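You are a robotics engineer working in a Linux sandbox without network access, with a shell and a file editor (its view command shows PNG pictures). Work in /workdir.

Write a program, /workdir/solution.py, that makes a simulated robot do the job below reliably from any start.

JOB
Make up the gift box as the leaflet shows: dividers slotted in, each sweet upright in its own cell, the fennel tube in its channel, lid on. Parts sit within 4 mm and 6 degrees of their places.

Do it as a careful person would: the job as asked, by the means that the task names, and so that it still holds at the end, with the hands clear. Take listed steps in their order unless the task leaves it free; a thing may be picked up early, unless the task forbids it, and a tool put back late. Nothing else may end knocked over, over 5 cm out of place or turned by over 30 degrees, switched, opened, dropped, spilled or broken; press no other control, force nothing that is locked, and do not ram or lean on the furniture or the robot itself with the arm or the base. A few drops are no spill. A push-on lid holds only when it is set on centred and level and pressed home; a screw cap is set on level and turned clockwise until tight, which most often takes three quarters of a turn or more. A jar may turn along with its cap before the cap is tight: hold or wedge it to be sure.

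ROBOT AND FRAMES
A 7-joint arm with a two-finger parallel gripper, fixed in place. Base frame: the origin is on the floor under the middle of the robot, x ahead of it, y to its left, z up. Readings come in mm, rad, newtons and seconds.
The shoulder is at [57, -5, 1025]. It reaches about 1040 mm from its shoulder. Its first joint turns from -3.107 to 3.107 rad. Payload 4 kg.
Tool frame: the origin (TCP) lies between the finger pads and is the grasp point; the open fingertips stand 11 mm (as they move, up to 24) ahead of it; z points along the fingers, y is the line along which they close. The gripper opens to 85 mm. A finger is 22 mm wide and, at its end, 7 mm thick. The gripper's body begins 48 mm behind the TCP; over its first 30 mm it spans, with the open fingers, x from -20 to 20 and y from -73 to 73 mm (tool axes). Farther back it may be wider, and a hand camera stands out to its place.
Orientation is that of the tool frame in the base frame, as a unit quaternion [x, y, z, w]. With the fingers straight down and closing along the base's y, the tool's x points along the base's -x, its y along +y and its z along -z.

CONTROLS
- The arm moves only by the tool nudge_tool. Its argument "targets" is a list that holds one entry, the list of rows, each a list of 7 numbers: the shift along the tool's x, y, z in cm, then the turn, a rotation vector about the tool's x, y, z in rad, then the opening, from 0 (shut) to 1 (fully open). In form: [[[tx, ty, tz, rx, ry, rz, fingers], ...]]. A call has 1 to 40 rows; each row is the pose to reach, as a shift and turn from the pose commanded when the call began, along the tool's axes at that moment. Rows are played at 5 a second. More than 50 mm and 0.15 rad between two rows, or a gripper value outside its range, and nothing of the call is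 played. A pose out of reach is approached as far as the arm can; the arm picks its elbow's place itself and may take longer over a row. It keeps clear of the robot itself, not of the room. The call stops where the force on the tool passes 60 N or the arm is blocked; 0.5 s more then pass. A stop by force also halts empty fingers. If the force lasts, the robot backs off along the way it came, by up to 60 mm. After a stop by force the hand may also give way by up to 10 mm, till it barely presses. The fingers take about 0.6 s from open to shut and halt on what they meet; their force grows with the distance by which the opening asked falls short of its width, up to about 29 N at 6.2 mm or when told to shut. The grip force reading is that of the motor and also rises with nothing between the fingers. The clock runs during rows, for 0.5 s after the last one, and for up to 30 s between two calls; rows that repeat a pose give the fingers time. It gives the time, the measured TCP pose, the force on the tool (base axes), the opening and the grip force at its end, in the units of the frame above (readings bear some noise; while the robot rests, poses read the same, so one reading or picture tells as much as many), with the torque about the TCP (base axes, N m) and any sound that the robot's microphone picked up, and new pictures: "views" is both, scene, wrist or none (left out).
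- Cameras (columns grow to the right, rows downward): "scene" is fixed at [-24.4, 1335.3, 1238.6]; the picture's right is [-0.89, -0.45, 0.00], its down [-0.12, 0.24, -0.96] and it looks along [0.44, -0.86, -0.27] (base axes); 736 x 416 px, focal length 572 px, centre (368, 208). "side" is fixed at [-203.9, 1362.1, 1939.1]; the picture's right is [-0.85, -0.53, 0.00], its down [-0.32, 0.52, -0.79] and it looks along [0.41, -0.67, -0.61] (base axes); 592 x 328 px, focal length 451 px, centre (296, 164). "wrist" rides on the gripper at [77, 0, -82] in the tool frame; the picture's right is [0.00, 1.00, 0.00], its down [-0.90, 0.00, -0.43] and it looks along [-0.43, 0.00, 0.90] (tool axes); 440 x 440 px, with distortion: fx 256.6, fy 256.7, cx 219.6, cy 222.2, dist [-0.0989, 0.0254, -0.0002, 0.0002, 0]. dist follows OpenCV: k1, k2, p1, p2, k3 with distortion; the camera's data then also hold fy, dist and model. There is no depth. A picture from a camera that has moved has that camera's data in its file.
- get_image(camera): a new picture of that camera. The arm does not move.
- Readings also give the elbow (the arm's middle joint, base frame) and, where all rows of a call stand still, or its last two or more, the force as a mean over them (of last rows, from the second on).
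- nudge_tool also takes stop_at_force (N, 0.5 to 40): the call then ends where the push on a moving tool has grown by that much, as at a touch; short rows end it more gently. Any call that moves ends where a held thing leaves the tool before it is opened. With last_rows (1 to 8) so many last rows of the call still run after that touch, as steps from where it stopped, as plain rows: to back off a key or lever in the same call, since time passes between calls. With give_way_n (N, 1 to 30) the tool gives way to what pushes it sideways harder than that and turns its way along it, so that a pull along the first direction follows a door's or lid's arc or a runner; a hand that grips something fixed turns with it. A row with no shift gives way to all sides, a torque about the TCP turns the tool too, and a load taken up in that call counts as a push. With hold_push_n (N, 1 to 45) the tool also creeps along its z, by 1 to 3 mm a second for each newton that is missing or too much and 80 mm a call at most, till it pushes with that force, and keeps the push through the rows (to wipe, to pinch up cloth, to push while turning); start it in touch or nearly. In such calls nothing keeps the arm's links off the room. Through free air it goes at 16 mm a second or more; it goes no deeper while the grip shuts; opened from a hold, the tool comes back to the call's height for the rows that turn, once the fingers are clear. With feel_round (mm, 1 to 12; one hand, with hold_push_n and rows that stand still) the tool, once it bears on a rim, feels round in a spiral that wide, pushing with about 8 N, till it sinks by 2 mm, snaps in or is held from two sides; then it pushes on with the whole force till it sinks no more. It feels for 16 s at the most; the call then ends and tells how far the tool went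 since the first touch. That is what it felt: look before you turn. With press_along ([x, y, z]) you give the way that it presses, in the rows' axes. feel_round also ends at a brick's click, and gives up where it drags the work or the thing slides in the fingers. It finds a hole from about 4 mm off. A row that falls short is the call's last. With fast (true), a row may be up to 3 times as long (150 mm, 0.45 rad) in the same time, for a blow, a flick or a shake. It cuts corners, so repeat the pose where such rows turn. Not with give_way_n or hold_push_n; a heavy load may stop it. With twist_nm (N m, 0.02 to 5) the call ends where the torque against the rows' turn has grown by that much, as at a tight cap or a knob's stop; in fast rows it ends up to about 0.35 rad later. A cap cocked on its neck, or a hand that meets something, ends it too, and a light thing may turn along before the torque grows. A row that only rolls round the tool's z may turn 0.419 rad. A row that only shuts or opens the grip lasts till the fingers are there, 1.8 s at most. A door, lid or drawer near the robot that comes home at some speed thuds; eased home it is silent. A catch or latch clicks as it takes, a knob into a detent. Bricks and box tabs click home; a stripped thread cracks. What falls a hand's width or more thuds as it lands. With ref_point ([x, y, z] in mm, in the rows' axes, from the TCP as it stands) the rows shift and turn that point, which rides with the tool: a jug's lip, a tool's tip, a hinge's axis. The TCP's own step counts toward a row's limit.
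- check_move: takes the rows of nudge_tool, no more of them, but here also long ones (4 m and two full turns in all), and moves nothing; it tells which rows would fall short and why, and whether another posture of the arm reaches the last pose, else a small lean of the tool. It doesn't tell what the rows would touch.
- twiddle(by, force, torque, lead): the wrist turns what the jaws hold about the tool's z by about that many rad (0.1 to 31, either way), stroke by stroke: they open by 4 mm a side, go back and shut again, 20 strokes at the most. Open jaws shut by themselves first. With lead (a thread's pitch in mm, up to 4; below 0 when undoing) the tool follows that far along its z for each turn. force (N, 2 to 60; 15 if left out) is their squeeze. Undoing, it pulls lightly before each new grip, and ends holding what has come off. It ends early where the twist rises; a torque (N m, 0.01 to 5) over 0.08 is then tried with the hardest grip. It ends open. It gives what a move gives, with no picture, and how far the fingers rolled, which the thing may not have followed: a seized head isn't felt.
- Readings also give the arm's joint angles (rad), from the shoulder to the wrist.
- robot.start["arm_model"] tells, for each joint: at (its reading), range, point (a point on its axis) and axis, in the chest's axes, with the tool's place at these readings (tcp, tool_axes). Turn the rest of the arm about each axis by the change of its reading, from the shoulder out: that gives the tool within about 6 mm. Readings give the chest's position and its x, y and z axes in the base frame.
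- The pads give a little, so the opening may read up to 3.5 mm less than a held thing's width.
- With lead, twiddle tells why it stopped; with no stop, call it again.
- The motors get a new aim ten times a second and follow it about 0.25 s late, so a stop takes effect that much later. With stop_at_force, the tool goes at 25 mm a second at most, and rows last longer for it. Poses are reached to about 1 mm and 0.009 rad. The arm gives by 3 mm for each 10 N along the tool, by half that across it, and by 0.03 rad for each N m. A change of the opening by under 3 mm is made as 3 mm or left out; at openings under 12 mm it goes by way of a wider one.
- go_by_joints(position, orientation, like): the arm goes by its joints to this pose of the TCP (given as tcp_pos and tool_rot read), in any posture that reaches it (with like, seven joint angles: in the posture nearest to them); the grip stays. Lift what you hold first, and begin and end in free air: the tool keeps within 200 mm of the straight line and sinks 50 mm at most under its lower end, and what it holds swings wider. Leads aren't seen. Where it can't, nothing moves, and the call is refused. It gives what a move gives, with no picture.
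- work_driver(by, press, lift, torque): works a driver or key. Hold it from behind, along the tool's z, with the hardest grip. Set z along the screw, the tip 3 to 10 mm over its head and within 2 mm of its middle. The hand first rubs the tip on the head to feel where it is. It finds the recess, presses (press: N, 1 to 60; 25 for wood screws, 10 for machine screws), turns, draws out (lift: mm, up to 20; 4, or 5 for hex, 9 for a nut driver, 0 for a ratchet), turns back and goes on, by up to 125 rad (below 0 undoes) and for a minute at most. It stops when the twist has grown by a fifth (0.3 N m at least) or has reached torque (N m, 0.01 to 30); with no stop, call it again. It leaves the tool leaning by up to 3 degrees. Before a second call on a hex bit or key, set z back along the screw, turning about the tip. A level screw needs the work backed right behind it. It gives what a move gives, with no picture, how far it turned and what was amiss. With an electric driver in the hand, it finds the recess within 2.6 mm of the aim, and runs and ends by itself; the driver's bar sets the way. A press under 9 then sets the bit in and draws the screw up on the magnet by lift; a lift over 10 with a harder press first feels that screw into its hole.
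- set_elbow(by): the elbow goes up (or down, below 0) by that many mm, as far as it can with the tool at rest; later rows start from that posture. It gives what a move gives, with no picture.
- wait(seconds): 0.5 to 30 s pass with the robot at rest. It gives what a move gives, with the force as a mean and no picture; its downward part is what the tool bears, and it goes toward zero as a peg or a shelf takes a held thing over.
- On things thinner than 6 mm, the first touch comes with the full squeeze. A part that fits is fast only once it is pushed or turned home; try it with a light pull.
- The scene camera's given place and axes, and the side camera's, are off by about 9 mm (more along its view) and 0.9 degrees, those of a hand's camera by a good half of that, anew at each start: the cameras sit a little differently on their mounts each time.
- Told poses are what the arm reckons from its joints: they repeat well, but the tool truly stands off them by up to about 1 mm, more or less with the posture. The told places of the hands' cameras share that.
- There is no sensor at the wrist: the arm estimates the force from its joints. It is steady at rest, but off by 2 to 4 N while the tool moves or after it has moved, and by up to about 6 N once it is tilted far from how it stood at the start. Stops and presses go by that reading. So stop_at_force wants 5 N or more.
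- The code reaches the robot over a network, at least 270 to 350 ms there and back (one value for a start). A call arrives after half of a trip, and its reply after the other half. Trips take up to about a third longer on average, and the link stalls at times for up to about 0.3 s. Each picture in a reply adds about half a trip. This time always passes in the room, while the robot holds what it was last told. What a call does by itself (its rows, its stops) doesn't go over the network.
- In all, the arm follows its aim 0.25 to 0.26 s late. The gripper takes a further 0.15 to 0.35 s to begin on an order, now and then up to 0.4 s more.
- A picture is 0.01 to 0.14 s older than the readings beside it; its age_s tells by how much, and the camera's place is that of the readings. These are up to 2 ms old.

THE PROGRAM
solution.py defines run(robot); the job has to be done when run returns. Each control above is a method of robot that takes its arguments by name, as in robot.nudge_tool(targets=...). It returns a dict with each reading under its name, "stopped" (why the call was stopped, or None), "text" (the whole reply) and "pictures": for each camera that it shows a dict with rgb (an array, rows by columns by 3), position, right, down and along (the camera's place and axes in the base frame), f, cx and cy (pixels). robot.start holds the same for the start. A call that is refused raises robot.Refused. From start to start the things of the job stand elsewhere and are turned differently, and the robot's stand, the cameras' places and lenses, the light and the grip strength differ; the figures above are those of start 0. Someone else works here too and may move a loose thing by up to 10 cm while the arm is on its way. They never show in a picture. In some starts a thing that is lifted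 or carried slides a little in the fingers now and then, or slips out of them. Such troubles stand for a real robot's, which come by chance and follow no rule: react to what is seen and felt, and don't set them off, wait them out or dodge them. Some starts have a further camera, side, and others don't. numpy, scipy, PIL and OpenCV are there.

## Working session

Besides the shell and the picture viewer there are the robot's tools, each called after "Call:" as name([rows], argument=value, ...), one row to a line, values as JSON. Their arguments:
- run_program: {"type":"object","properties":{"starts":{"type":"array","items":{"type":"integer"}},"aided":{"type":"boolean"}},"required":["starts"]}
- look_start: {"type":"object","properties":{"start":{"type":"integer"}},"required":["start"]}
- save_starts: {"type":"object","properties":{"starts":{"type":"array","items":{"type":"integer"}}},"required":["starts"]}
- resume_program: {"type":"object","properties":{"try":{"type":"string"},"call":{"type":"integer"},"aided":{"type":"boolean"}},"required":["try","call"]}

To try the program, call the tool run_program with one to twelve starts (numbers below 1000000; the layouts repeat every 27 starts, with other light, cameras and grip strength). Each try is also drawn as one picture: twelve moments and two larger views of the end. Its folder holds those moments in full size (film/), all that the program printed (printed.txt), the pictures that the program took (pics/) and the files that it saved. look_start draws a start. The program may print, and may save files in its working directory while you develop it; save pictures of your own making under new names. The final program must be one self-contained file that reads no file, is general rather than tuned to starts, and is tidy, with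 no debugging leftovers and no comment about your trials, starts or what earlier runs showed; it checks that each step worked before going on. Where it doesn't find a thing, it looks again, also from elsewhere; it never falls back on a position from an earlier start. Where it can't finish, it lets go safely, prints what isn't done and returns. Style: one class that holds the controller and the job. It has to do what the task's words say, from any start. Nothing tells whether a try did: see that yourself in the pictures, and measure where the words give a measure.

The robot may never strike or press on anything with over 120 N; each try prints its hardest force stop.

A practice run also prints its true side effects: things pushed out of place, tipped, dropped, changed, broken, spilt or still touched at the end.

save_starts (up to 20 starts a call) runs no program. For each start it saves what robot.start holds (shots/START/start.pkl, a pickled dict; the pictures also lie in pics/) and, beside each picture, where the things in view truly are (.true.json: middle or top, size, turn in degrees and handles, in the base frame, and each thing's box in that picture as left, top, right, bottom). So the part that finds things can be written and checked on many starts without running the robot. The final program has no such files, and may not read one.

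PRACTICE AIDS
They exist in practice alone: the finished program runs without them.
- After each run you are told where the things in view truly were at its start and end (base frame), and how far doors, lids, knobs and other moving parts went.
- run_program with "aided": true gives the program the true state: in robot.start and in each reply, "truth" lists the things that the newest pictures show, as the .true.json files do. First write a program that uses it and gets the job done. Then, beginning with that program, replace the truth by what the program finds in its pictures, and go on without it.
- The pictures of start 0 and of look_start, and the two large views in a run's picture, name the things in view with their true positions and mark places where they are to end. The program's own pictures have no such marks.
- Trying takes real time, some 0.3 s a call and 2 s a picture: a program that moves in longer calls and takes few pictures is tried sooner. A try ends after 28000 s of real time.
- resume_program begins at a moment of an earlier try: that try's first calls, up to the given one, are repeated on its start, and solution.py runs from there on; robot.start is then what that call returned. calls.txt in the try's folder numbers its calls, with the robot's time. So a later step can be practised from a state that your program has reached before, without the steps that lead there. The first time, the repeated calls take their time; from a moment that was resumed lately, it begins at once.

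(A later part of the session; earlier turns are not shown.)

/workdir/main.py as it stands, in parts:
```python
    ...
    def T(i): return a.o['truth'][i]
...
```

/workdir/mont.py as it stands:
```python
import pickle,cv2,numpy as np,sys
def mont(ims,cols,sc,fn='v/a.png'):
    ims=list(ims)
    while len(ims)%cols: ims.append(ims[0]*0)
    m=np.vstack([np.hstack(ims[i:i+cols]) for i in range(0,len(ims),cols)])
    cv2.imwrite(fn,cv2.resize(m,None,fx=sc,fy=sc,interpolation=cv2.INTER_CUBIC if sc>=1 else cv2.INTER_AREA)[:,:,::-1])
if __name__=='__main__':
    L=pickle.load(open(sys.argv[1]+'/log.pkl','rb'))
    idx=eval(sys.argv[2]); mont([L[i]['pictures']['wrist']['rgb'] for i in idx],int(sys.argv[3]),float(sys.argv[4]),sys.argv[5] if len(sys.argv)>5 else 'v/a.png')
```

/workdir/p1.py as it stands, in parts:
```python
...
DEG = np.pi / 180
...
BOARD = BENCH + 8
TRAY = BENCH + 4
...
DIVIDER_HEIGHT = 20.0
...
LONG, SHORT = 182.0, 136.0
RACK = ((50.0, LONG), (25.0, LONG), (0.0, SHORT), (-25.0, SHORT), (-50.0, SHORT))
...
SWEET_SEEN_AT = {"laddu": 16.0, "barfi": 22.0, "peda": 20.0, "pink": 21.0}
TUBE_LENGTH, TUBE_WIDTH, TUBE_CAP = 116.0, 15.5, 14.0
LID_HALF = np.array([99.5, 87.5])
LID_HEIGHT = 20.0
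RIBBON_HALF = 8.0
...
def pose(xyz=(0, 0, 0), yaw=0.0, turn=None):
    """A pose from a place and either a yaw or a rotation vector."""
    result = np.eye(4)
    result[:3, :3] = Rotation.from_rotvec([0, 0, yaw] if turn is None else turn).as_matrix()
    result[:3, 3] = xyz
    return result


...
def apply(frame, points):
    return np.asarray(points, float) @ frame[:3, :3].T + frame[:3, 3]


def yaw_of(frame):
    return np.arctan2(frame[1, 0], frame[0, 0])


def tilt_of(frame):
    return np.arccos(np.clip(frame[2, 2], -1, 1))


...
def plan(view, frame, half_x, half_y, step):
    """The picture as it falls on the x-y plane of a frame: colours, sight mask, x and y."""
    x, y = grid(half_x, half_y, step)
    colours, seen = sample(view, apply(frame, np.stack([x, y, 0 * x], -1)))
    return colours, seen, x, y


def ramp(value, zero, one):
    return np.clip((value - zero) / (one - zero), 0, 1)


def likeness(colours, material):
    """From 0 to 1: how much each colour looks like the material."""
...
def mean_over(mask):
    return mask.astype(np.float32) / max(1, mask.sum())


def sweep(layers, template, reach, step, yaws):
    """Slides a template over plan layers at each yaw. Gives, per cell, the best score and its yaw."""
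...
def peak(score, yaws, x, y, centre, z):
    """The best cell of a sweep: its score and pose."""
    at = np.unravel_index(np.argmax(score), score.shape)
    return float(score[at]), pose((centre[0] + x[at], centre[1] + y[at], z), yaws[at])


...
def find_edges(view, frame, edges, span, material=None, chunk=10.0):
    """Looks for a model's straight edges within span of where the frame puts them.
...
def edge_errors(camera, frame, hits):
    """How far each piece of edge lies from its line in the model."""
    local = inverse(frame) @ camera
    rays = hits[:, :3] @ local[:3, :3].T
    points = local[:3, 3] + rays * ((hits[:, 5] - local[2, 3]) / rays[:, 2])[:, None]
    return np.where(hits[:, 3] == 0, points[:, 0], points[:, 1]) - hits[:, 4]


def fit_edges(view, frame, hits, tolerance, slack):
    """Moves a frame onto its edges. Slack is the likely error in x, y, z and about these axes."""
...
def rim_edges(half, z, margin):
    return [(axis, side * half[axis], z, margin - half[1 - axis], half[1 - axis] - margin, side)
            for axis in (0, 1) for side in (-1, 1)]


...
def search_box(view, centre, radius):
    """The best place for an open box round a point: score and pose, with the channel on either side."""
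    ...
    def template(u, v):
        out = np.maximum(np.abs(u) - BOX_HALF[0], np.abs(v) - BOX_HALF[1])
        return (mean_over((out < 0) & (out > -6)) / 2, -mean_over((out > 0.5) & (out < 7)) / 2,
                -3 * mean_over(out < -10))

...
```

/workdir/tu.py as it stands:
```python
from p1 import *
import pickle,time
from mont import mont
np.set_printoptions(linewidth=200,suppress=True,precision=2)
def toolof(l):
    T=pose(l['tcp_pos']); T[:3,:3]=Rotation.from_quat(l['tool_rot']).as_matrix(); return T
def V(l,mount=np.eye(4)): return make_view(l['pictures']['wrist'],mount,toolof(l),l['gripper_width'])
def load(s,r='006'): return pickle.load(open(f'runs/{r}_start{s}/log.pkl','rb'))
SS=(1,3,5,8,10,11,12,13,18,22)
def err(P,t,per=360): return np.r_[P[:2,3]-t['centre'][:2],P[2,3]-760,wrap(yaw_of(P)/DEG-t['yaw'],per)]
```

```bash
cd /workdir; python3 - <<'E'
s=open('p1.py').read()
s=s.replace("""        return (mean_over((out < 0) & (out > -6)) / 2, -mean_over((out > 0.5) & (out < 7)) / 2,
                -3 * mean_over(out < -10))""","""        inside = mean_over((out < -2) & (out > -8)) + mean_over((out < 0) & (out > -4))
        outside = mean_over((out > 4) & (out < 11)) + mean_over((out > 0) & (out < 5))
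        return inside / 4, -outside / 4, -6 * mean_over(out < 0)""")
s+='''

# ---------------------------------------------------------------- the dividers

def search_rack(view, centre, radius):
    """The row of five dividers: score and the pose of the middle one's top edge."""
    step, reach = 2.0, 120
    top = BOARD + DIVIDER_HEIGHT
    colours, seen, x, y = plan(view, pose((*centre[:2], top)), radius + reach, radius + reach, step)
    blue = np.log(colours[..., 2] + 12)
    lines = ramp(blue - cv2.morphologyEx(blue, cv2.MORPH_OPEN, np.ones((7, 7))), 0.1, 0.5)
    lines *= likeness(colours, "white") * seen

    def template(u, v):
        on = sum((np.abs(v - at) < 3) & (np.abs(u) < length / 2) for at, length in RACK) > 0
        near = sum((np.abs(v - at) < 20) & (np.abs(u) < length / 2 + 12) for at, length in RACK) > 0
        return [mean_over(on) - mean_over(near & ~on)]

    score, yaws = sweep([lines], template, reach, step, np.arange(0, 360, 3) * DEG)
    return peak(np.where(np.hypot(x, y) <= radius, score, -1), yaws, x, y, centre, top)


def half_crossing(values, places, start, way, level):
    """Where the values first fall below level, going from start in the given way."""
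    i = start
    while 0 <= i + way < len(values) and values[i + way] >= level:
        i += way
    if not 0 <= i + way < len(values):
        return None
    return places[i] + (places[i + way] - places[i]) * (values[i] - level) / max(values[i] - values[i + way], 1e-6)


def trace_divider(view, frame, length, span=8.0, start=None):
    """Follows a divider's white top edge, which should run along the frame's x axis.

    Gives the frame moved onto it, its two ends along x (None where hidden) and the share of
    its length that showed; or None if it isn't there.
    """
    start = -length / 2 if start is None else start
    step = 0.25
    for reach in (span, 2.5):
        colours, seen, x, y = plan(view, frame, length / 2 + 16, reach + 5, step)
        blue = cv2.blur(colours[..., 2], (17, 1))
        band = cv2.blur(blue, (1, 9))
        ridge = band - np.maximum(np.roll(band, 13, 0), np.roll(band, -13, 0))
        ridge[np.abs(y) > reach] = 0
        found, tried = [], 0
        for column in np.flatnonzero((x[0] > start + 4) & (x[0] < length / 2 - 4))[::12]:
            row = np.argmax(ridge[:, column])
            if not seen[max(row - 14, 0):row + 15, column].all():
                continue
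            tried += 1
            profile = blue[:, column]
            if ridge[row, column] < max(8, 0.1 * profile[row]):
                continue
            sides = [half_crossing(profile, y[:, 0], row, way, (profile[row] + profile[row + 14 * way]) / 2)
                     for way in (-1, 1)]
            if None not in sides and 1.8 < sides[1] - sides[0] < 6:
                found.append((x[0, column], np.mean(sides)))
        if len(found) < 5:
            return None
        along, across = np.array(found).T
        first, second = np.triu_indices(len(along), 2)
        slope = np.median((across[second] - across[first]) / (along[second] - along[first]))
        line = least_squares(lambda c: c[0] + c[1] * along - across, [np.median(across - slope * along), slope],
                             loss="cauchy", f_scale=0.25)
        frame = frame @ pose((0, line.x[0], 0), np.arctan(line.x[1]))
    share = np.sum(np.abs(line.fun) < 0.7) / tried
    colours, seen, x, _ = plan(view, frame, length / 2 + 16, 0.8, step)
    blue, seen, x = colours[..., 2].mean(0), seen.all(0), x[0]
    white = likeness(colours, "white").mean(0)
    ends = []
    for way in (-1, 1):
        zone = np.abs(x - way * length / 2) < 13
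        drop = -way * gaussian_filter1d(blue, 2.5, order=1) * np.roll(gaussian_filter1d(white, 3), way * 9)
        at = np.argmax(np.where(zone, drop, 0))
        good = drop[at] > 1.0 and seen[at - 8:at + 9].all() and way * length / 2 >= start
        ends.append(half_crossing(blue, x, at - way * 7, way, (blue[at - 7] + blue[at + 7]) / 2) if good else None)
    return SimpleNamespace(pose=frame, ends=ends, share=share)


# ---------------------------------------------------------------- the sweets and the tube

def sweet_likeness(colours, kind):
    like = likeness(colours, kind)
    return np.maximum(like, 0.7 * likeness(colours, "barfi")) if kind == "peda" else like


def search_sweets(view, kind, centre, radius, floor=TRAY):
    """The sweets of one kind round a point, as (score, place of the underside), the best first."""
    step = 1.5
    colours, seen, x, y = plan(view, pose((*centre[:2], floor + SWEET_SEEN_AT[kind])), radius + 30, radius + 30, step)
    like = likeness(colours, kind) * seen

    def template(u, v):
        r = np.hypot(u, v)
        return [mean_over(r < 12.5) - 1.5 * mean_over((r > 19) & (r < 25))]

    score, _ = sweep([like], template, 26, step, [0.0])
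    score[np.hypot(x, y) > radius] = -1
    found = []
    while score.max() > 0.35 and len(found) < 12:
        at = np.unravel_index(np.argmax(score), score.shape)
        found.append((float(score[at]), np.array([centre[0] + x[at], centre[1] + y[at], floor])))
        score[np.hypot(x - x[at], y - y[at]) < 28] = -1
    return found


def refine_sweet(view, kind, place):
    """A sweet's pose from the outline of its colour; the yaw is that of a barfi's sides."""
    frame = pose(place + [0, 0, SWEET_SEEN_AT[kind]])
    colours, seen, x, y = plan(view, frame, 28, 28, 0.4)
    mask = (cv2.GaussianBlur(sweet_likeness(colours, kind), (0, 0), 1.5) > 0.45) & (np.hypot(x, y) < 24)
    mask = cv2.morphologyEx(mask.astype(np.uint8), cv2.MORPH_CLOSE, np.ones((5, 5)))
    mask = cv2.morphologyEx(mask, cv2.MORPH_OPEN, cv2.getStructuringElement(cv2.MORPH_ELLIPSE, (9, 9)))
    outlines = cv2.findContours(mask, cv2.RETR_EXTERNAL, cv2.CHAIN_APPROX_NONE)[0]
    if not outlines:
        return None
    hull = cv2.convexHull(max(outlines, key=cv2.contourArea))
    body = cv2.fillConvexPoly(np.zeros_like(mask), hull, 1) > 0
    area = body.sum() * 0.16
    if not 400 < area < 1150 or not seen[body].all():
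        return None
    u, v = x[body] - x[body].mean(), y[body] - y[body].mean()
    yaw = np.angle(-np.sum((u + 1j * v) ** 4)) / 4
    return pose(place + [x[body].mean(), y[body].mean(), 0], yaw)


def search_tube(view, centre, radius, z=TRAY + TUBE_WIDTH / 2):
    """The fennel tube round a point: score and the pose of its middle."""
    step, reach = 1.5, 75
    colours, seen, x, y = plan(view, pose((*centre[:2], z)), radius + reach, radius + reach, step)
    cap, fennel = likeness(colours, "cap") * seen, likeness(colours, "fennel") * seen
    inner = TUBE_LENGTH / 2 - TUBE_CAP

    def template(u, v):
        caps = (np.abs(u) > inner) & (np.abs(u) < TUBE_LENGTH / 2) & (np.abs(v) < 6)
        body = (np.abs(u) < inner) & (np.abs(v) < 6)
        beside = (np.abs(u) < TUBE_LENGTH / 2 + 8) & (np.abs(v) > 10) & (np.abs(v) < 16)
        return ((mean_over(caps) - mean_over(body) - mean_over(beside)) / 2,
                (mean_over(body) - mean_over(beside)) / 2)

    score, yaws = sweep([cap, fennel], template, reach, step, np.arange(0, 180, 3) * DEG)
    return peak(np.where(np.hypot(x, y) <= radius, score, -1), yaws, x, y, centre, z)


def refine_tube(view, tube):
    """The tube's pose from the middles of its two yellow caps."""
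    middles = []
    for way in (-1, 1):
        frame = tube @ pose((way * (TUBE_LENGTH - TUBE_CAP) / 2, 0, 0))
        colours, seen, x, y = plan(view, frame, 18, 15, 0.4)
        mask = cv2.GaussianBlur(likeness(colours, "cap"), (0, 0), 1.5) > 0.5
        mask = cv2.morphologyEx(mask.astype(np.uint8), cv2.MORPH_OPEN, np.ones((9, 9))) > 0
        if mask.sum() * 0.16 < 90 or not seen[mask].all():
            return None
        middles.append(apply(frame, (x[mask].mean(), y[mask].mean(), 0)))
    line = middles[1] - middles[0]
    return pose(np.mean(middles, 0), np.arctan2(line[1], line[0]))


# ---------------------------------------------------------------- the lid

def search_lid(view, centre, radius, z=BOARD + LID_HEIGHT):
    """The lid by its crossed ribbons: score and the pose of the middle of its top."""
    step, reach = 2.5, 120
    colours, seen, x, y = plan(view, pose((*centre[:2], z)), radius + reach, radius + reach, step)

    def template(u, v):
        u, v = np.abs(u), np.abs(v)
        on_lid = (u < LID_HALF[0]) & (v < LID_HALF[1])
        arms = on_lid & (np.minimum(u, v) < RIBBON_HALF)
        flanks = on_lid & (np.minimum(u, v) > RIBBON_HALF + 3) & (np.minimum(u, v) < 25) & (np.hypot(u, v) > 25)
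        past = ~on_lid & (np.minimum(u, v) < RIBBON_HALF) & (np.maximum(u, v) < 112)
        return mean_over(arms) - mean_over(flanks) - 0.2 * mean_over(past), 0.5 * mean_over(flanks)

    layers = likeness(colours, "ribbon") * seen, likeness(colours, "card") * seen - 1
    score, yaws = sweep(layers, template, reach, step, np.arange(0, 180, 3) * DEG)
    return peak(np.where(np.hypot(x, y) <= radius, score, -1), yaws, x, y, centre, z)


def ribbon_edges():
    edges = []
    for axis in (0, 1):
        end = LID_HALF[1 - axis] - 3
        for side in (-1, 1):
            edges += [(axis, side * RIBBON_HALF, 0.0, -end, -26, side), (axis, side * RIBBON_HALF, 0.0, 26, end, side)]
    return edges


def refine_lid(view, lid, span=9.0, slack=(10, 10, 4, 0.06, 0.06, 0.1)):
    """The lid's pose, tilt included, from its ribbons and the edges of its top."""
    ends = [(axis, side * LID_HALF[axis], 0.0, -5, 5, side) for axis in (0, 1) for side in (-1, 1)]
    for reach in (span, 4.0):
        hits = np.vstack([find_edges(view, lid, ribbon_edges(), reach, "ribbon"),
                          find_edges(view, lid, ends, reach, "ribbon", chunk=2.5)])
        if len(hits) < 12:
            return None
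        lid = fit_edges(view, lid, hits, reach / 4, slack)
    for reach, tolerance in ((2.5, 0.6), (1.3, 0.25)):
        hits = find_edges(view, lid, ribbon_edges() + rim_edges(LID_HALF, 0.0, 4), reach)
        if len(hits) < 20:
            return None
        lid = fit_edges(view, lid, hits, tolerance, slack)
    hits = hits[np.abs(edge_errors(view.camera, lid, hits)) < 0.7]
    if min(np.sum(hits[:, 3] == 0), np.sum(hits[:, 3] == 1)) < 8:
        return None
    return SimpleNamespace(pose=lid, hits=hits)
'''
open('p1.py','w').write(s)
E
cat > t.py <<'E'
from tu import *
M=pickle.load(open('mounts.pkl','rb'))
for s in SS:
    L=load(s); T=L[0]['truth']; t0=time.time(); m=M[s]
    r=[search_box(V(l),(650,l['tcp_pos'][1]),220) for l in L[:3]]
    print(s,'box',np.array([a[0] for a in r]),end=' ')
    r=[search_rack(V(l,m),(650,l['tcp_pos'][1]),220) for l in L[:3]]
    sc,rack=max(r,key=lambda a:a[0])
    print('rack',np.array([a[0] for a in r]),err(rack,T[3])[[0,1,3]],end=' ')
    r=[search_lid(V(l,m),(650,l['tcp_pos'][1]),260) for l in L[:3]]
    sc,lid=max(r,key=lambda a:a[0])
    print('lid',np.array([a[0] for a in r]),err(lid,T[6],180)[[0,1,3]],end=' ')
    r=[search_tube(V(l,m),(650,l['tcp_pos'][1]),240) for l in L[:3]]
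    sc,tube=max(r,key=lambda a:a[0])
    print('tube',np.array([a[0] for a in r]),'%.1f'%(time.time()-t0))
    f=refine_lid(V(L[3],m),lid); print('    lid',err(f.pose,T[6],180),'tilt %.1f'%(tilt_of(f.pose)/DEG),T[6]['tilt'],len(f.hits),end=' ')
    t=[refine_tube(V(L[i],m),tube) for i in (12,14)]; print('tube',t[0][:2,3]-t[1][:2,3],'%.1f'%((yaw_of(t[0])-yaw_of(t[1]))/DEG),end=' ')
    for i in (5,6):
        d=trace_divider(V(L[i],m),rack,SHORT); print('div',err(d.pose,T[3])[[1,3]],np.array(d.ends,float),'%.2f'%d.share,end=' ')
    print()
    print('   ',*[(k,np.array([a[0] for a in search_sweets(V(L[0],m),k,(620,-100),260)])) for k in SWEET_SEEN_AT])
E
python3 t.py | sed 's/array//g'
```

```text
1 box [0.88 0.88 0.61] rack [0.1  0.85 0.84] [ 1.  -1.7 -1. ] lid [0.   0.14 0.92] [0. 1. 0.] tube [0.86 0.38 0.38] 7.9
    lid [ 0.86  0.51 25.45 -0.39] tilt 2.8 3 115 tube [ 0.72 -0.51] -0.1 div [-0.42 -0.58] [-68.58  67.7 ] 1.00 div [-0.5  -0.43] [-68.52  67.95] 1.00 
    ('laddu', ([0.99, 0.99, 0.97])) ('barfi', ([1.  , 1.  , 1.  , 0.36])) ('peda', ([0.68, 0.65, 0.59, 0.47])) ('pink', ([1.  , 1.  , 0.99, 0.47]))
3 box [0.41 0.92 0.59] rack [0.12 0.81 0.76] [ 3.  -1.5  0. ] lid [0.   0.   0.87] [ 1.  -0.3  1. ] tube [0.9  0.32 0.28] 8.1
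    lid [ 1.34  0.2  25.92 -0.53] tilt 4.2 4 114 tube [ 0.85 -0.73] 0.1 div [ 0.62 -0.94] [-71.11  65.44] 1.00 div [ 0.91 -0.96] [-70.72  65.89] 1.00 
    ('laddu', ([0.99, 0.98, 0.98])) ('barfi', ([1.  , 1.  , 1.  , 0.45, 0.37])) ('peda', ([0.68, 0.66, 0.64, 0.54, 0.47, 0.37, 0.37, 0.35])) ('pink', ([1.  , 0.99, 0.98, 0.61]))
5 box [0.91 0.92 0.62] rack [0.13 0.85 0.64] [-1.  -1.7 -1. ] lid [-0.    0.14  0.91] [ 0.5 -1.  -0. ] tube [0.94 0.15 0.19] 9.5
    lid [-0.04 -0.22 24.64 -0.18] tilt 2.8 3 117 tube [0.6  1.12] -0.4 div [-0.56 -0.05] [-66.92  69.43] 1.00 div [-0.34 -0.07] [-67.09  69.37] 1.00 
    ('laddu', ([0.98, 0.97, 0.97])) ('barfi', ([1. , 1. , 1. , 0.4])) ('peda', ([0.72, 0.7 , 0.7 ])) ('pink', ([1.  , 1.  , 0.99, 0.57, 0.38]))
8 box [0.38 0.92 0.51] rack [0.13 0.82 0.75] [ 1.  -1.9 -1. ] lid [0.   0.   0.88] [ 1.   1.7 -1. ] tube [0.89 0.29 0.27] 8.3
    lid [ 2.41  1.14 25.57 -0.08] tilt 3.3 3 116 tube [ 0.86 -0.22] -0.1 div [ 0.84 -0.65] [-66.77  69.39] 1.00 div [ 0.91 -0.59] [-66.7   69.36] 1.00 
    ('laddu', ([0.97, 0.96, 0.96])) ('barfi', ([1.  , 1.  , 0.99])) ('peda', ([0.69, 0.66, 0.65, 0.52, 0.42, 0.41, 0.37])) ('pink', ([0.99, 0.98, 0.97, 0.61]))
10 box [0.7  0.51 0.39] rack [0.12 0.77 0.69] [2.  0.4 0. ] lid [-0.    0.11  0.87] [ 0.  -0.6 -1. ] tube [0.91 0.02 0.18] 8.6
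    lid [ 0.51  0.27 25.94 -0.4 ] tilt 3.4 3 115 tube [ 0.23 -0.22] 0.3 div [ 0.31 -0.16] [-69.5  66.7] 1.00 div [ 0.26 -0.2 ] [-69.59  66.69] 1.00 
    ('laddu', ([0.97, 0.97])) ('barfi', ([0.99, 0.99, 0.98])) ('peda', ([0.75, 0.72, 0.7 , 0.35])) ('pink', ([1., 1., 1.]))
11 box [0.21 0.91 0.66] rack [0.13 0.23 0.65] [-3.  -1.8  0. ] lid [-0.19 -0.    0.9 ] [ 0.5 -1.8  1. ] tube [0.92 0.9  0.15] 8.3
    lid [-0.13 -0.71 25.28 -0.07] tilt 3.3 3 115 tube [1.43 0.46] -0.2 div [-1.27  0.17] [-66.07  70.22] 1.00 div [-1.1   0.16] [-65.71  70.43] 1.00 
    ('laddu', ([0.97, 0.96, 0.8 ])) ('barfi', ([1., 1., 1.])) ('peda', ([0.68, 0.67, 0.66])) ('pink', ([1.  , 1.  , 1.  , 0.64, 0.42]))
12 box [0.89 0.79 0.5 ] rack [0.12 0.83 0.83] [-4.   1.1  1. ] lid [0.   0.18 0.89] [-0.5  1.6 -1. ] tube [0.85 0.34 0.34] 8.9
    lid [-0.48  0.6  26.46  0.29] tilt 0.2 0 116 tube [0.34 0.38] -0.3 div [0.43 0.2 ] [-65.16  70.96] 1.00 div [0.91 0.18] [-65.2   70.98] 1.00 
    ('laddu', ([0.96, 0.96, 0.96])) ('barfi', ([1., 1., 1.])) ('peda', ([0.71, 0.64, 0.62, 0.36])) ('pink', ([0.97, 0.96, 0.96, 0.59, 0.38]))
13 box [0.39 0.51 0.44] rack [0.1  0.62 0.62] [  4.  -25.7  -1. ] lid [-0.02 -0.    0.91] [0.5 0.  1. ] tube [0.93 0.48 0.11] 8.3
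    lid [ 0.05  0.06 26.47 -0.08] tilt 0.4 0 117 tube [ 0.96 -0.52] -0.1 div [-24.34  -0.69] [-69.53  66.84] 1.00 div [-24.3   -0.71] [-69.74  66.92] 1.00 
    ('laddu', ([0.98, 0.98, 0.97])) ('barfi', ([1.  , 1.  , 0.99])) ('peda', ([0.7 , 0.7 , 0.67])) ('pink', ([1.  , 1.  , 1.  , 0.59, 0.58]))
18 box [0.3  0.91 0.64] rack [0.09 0.55 0.76] [ 0.  -0.1  1. ] lid [-0.01  0.    0.87] [ 0.5 -1.6 -2. ] tube [0.87 0.33 0.34] 8.1
    lid [ 1.16  0.15 24.85 -0.6 ] tilt 3.1 3 117 tube [ 0.62 -0.93] 0.2 div [ 0.31 -0.13] [-67.62  69.  ] 1.00 div [ 0.42 -0.12] [-67.75  68.82] 1.00 
    ('laddu', ([0.97, 0.97, 0.97])) ('barfi', ([1., 1., 1.])) ('peda', ([0.62, 0.61, 0.61])) ('pink', ([0.98, 0.98, 0.93, 0.6 , 0.49]))
22 box [0.42 0.9  0.61] rack [0.1  0.56 0.66] [-1.   0.2  0. ] lid [-0.05  0.    0.91] [-1.  -0.3  1. ] tube [0.88 0.24 0.2 ] 8.0
    lid [-0.35 -0.1  25.93  0.31] tilt 3.5 3 118 tube [ 1.35 -0.28] -0.1 div [ 0.02 -0.61] [-68.05  68.17] 1.00 div [ 0.31 -0.6 ] [-68.02  68.23] 1.00 
    ('laddu', ([0.97, 0.97, 0.97])) ('barfi', ([1.  , 1.  , 0.99, 0.48, 0.39])) ('peda', ([0.67, 0.67, 0.65, 0.51, 0.44, 0.37, 0.35])) ('pink', ([0.96, 0.96, 0.95, 0.46, 0.41, 0.37]))
```

```bash
cd /workdir; cat > t.py <<'E'
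from tu import *
ims=[]
for s,i in ((13,1),(10,1),(3,0)):
    v=V(load(s)[i]); g=lambda m:np.repeat((likeness(v.rgb,m)*255).astype(np.uint8)[...,None],3,2)[:290]
    ims+=[(v.rgb*(.6+.4*v.free[...,None])).astype(np.uint8)[:290],g('card'),g('peda')]
mont(ims,3,1)
E
python3 t.py
```

```text
(no output)
```

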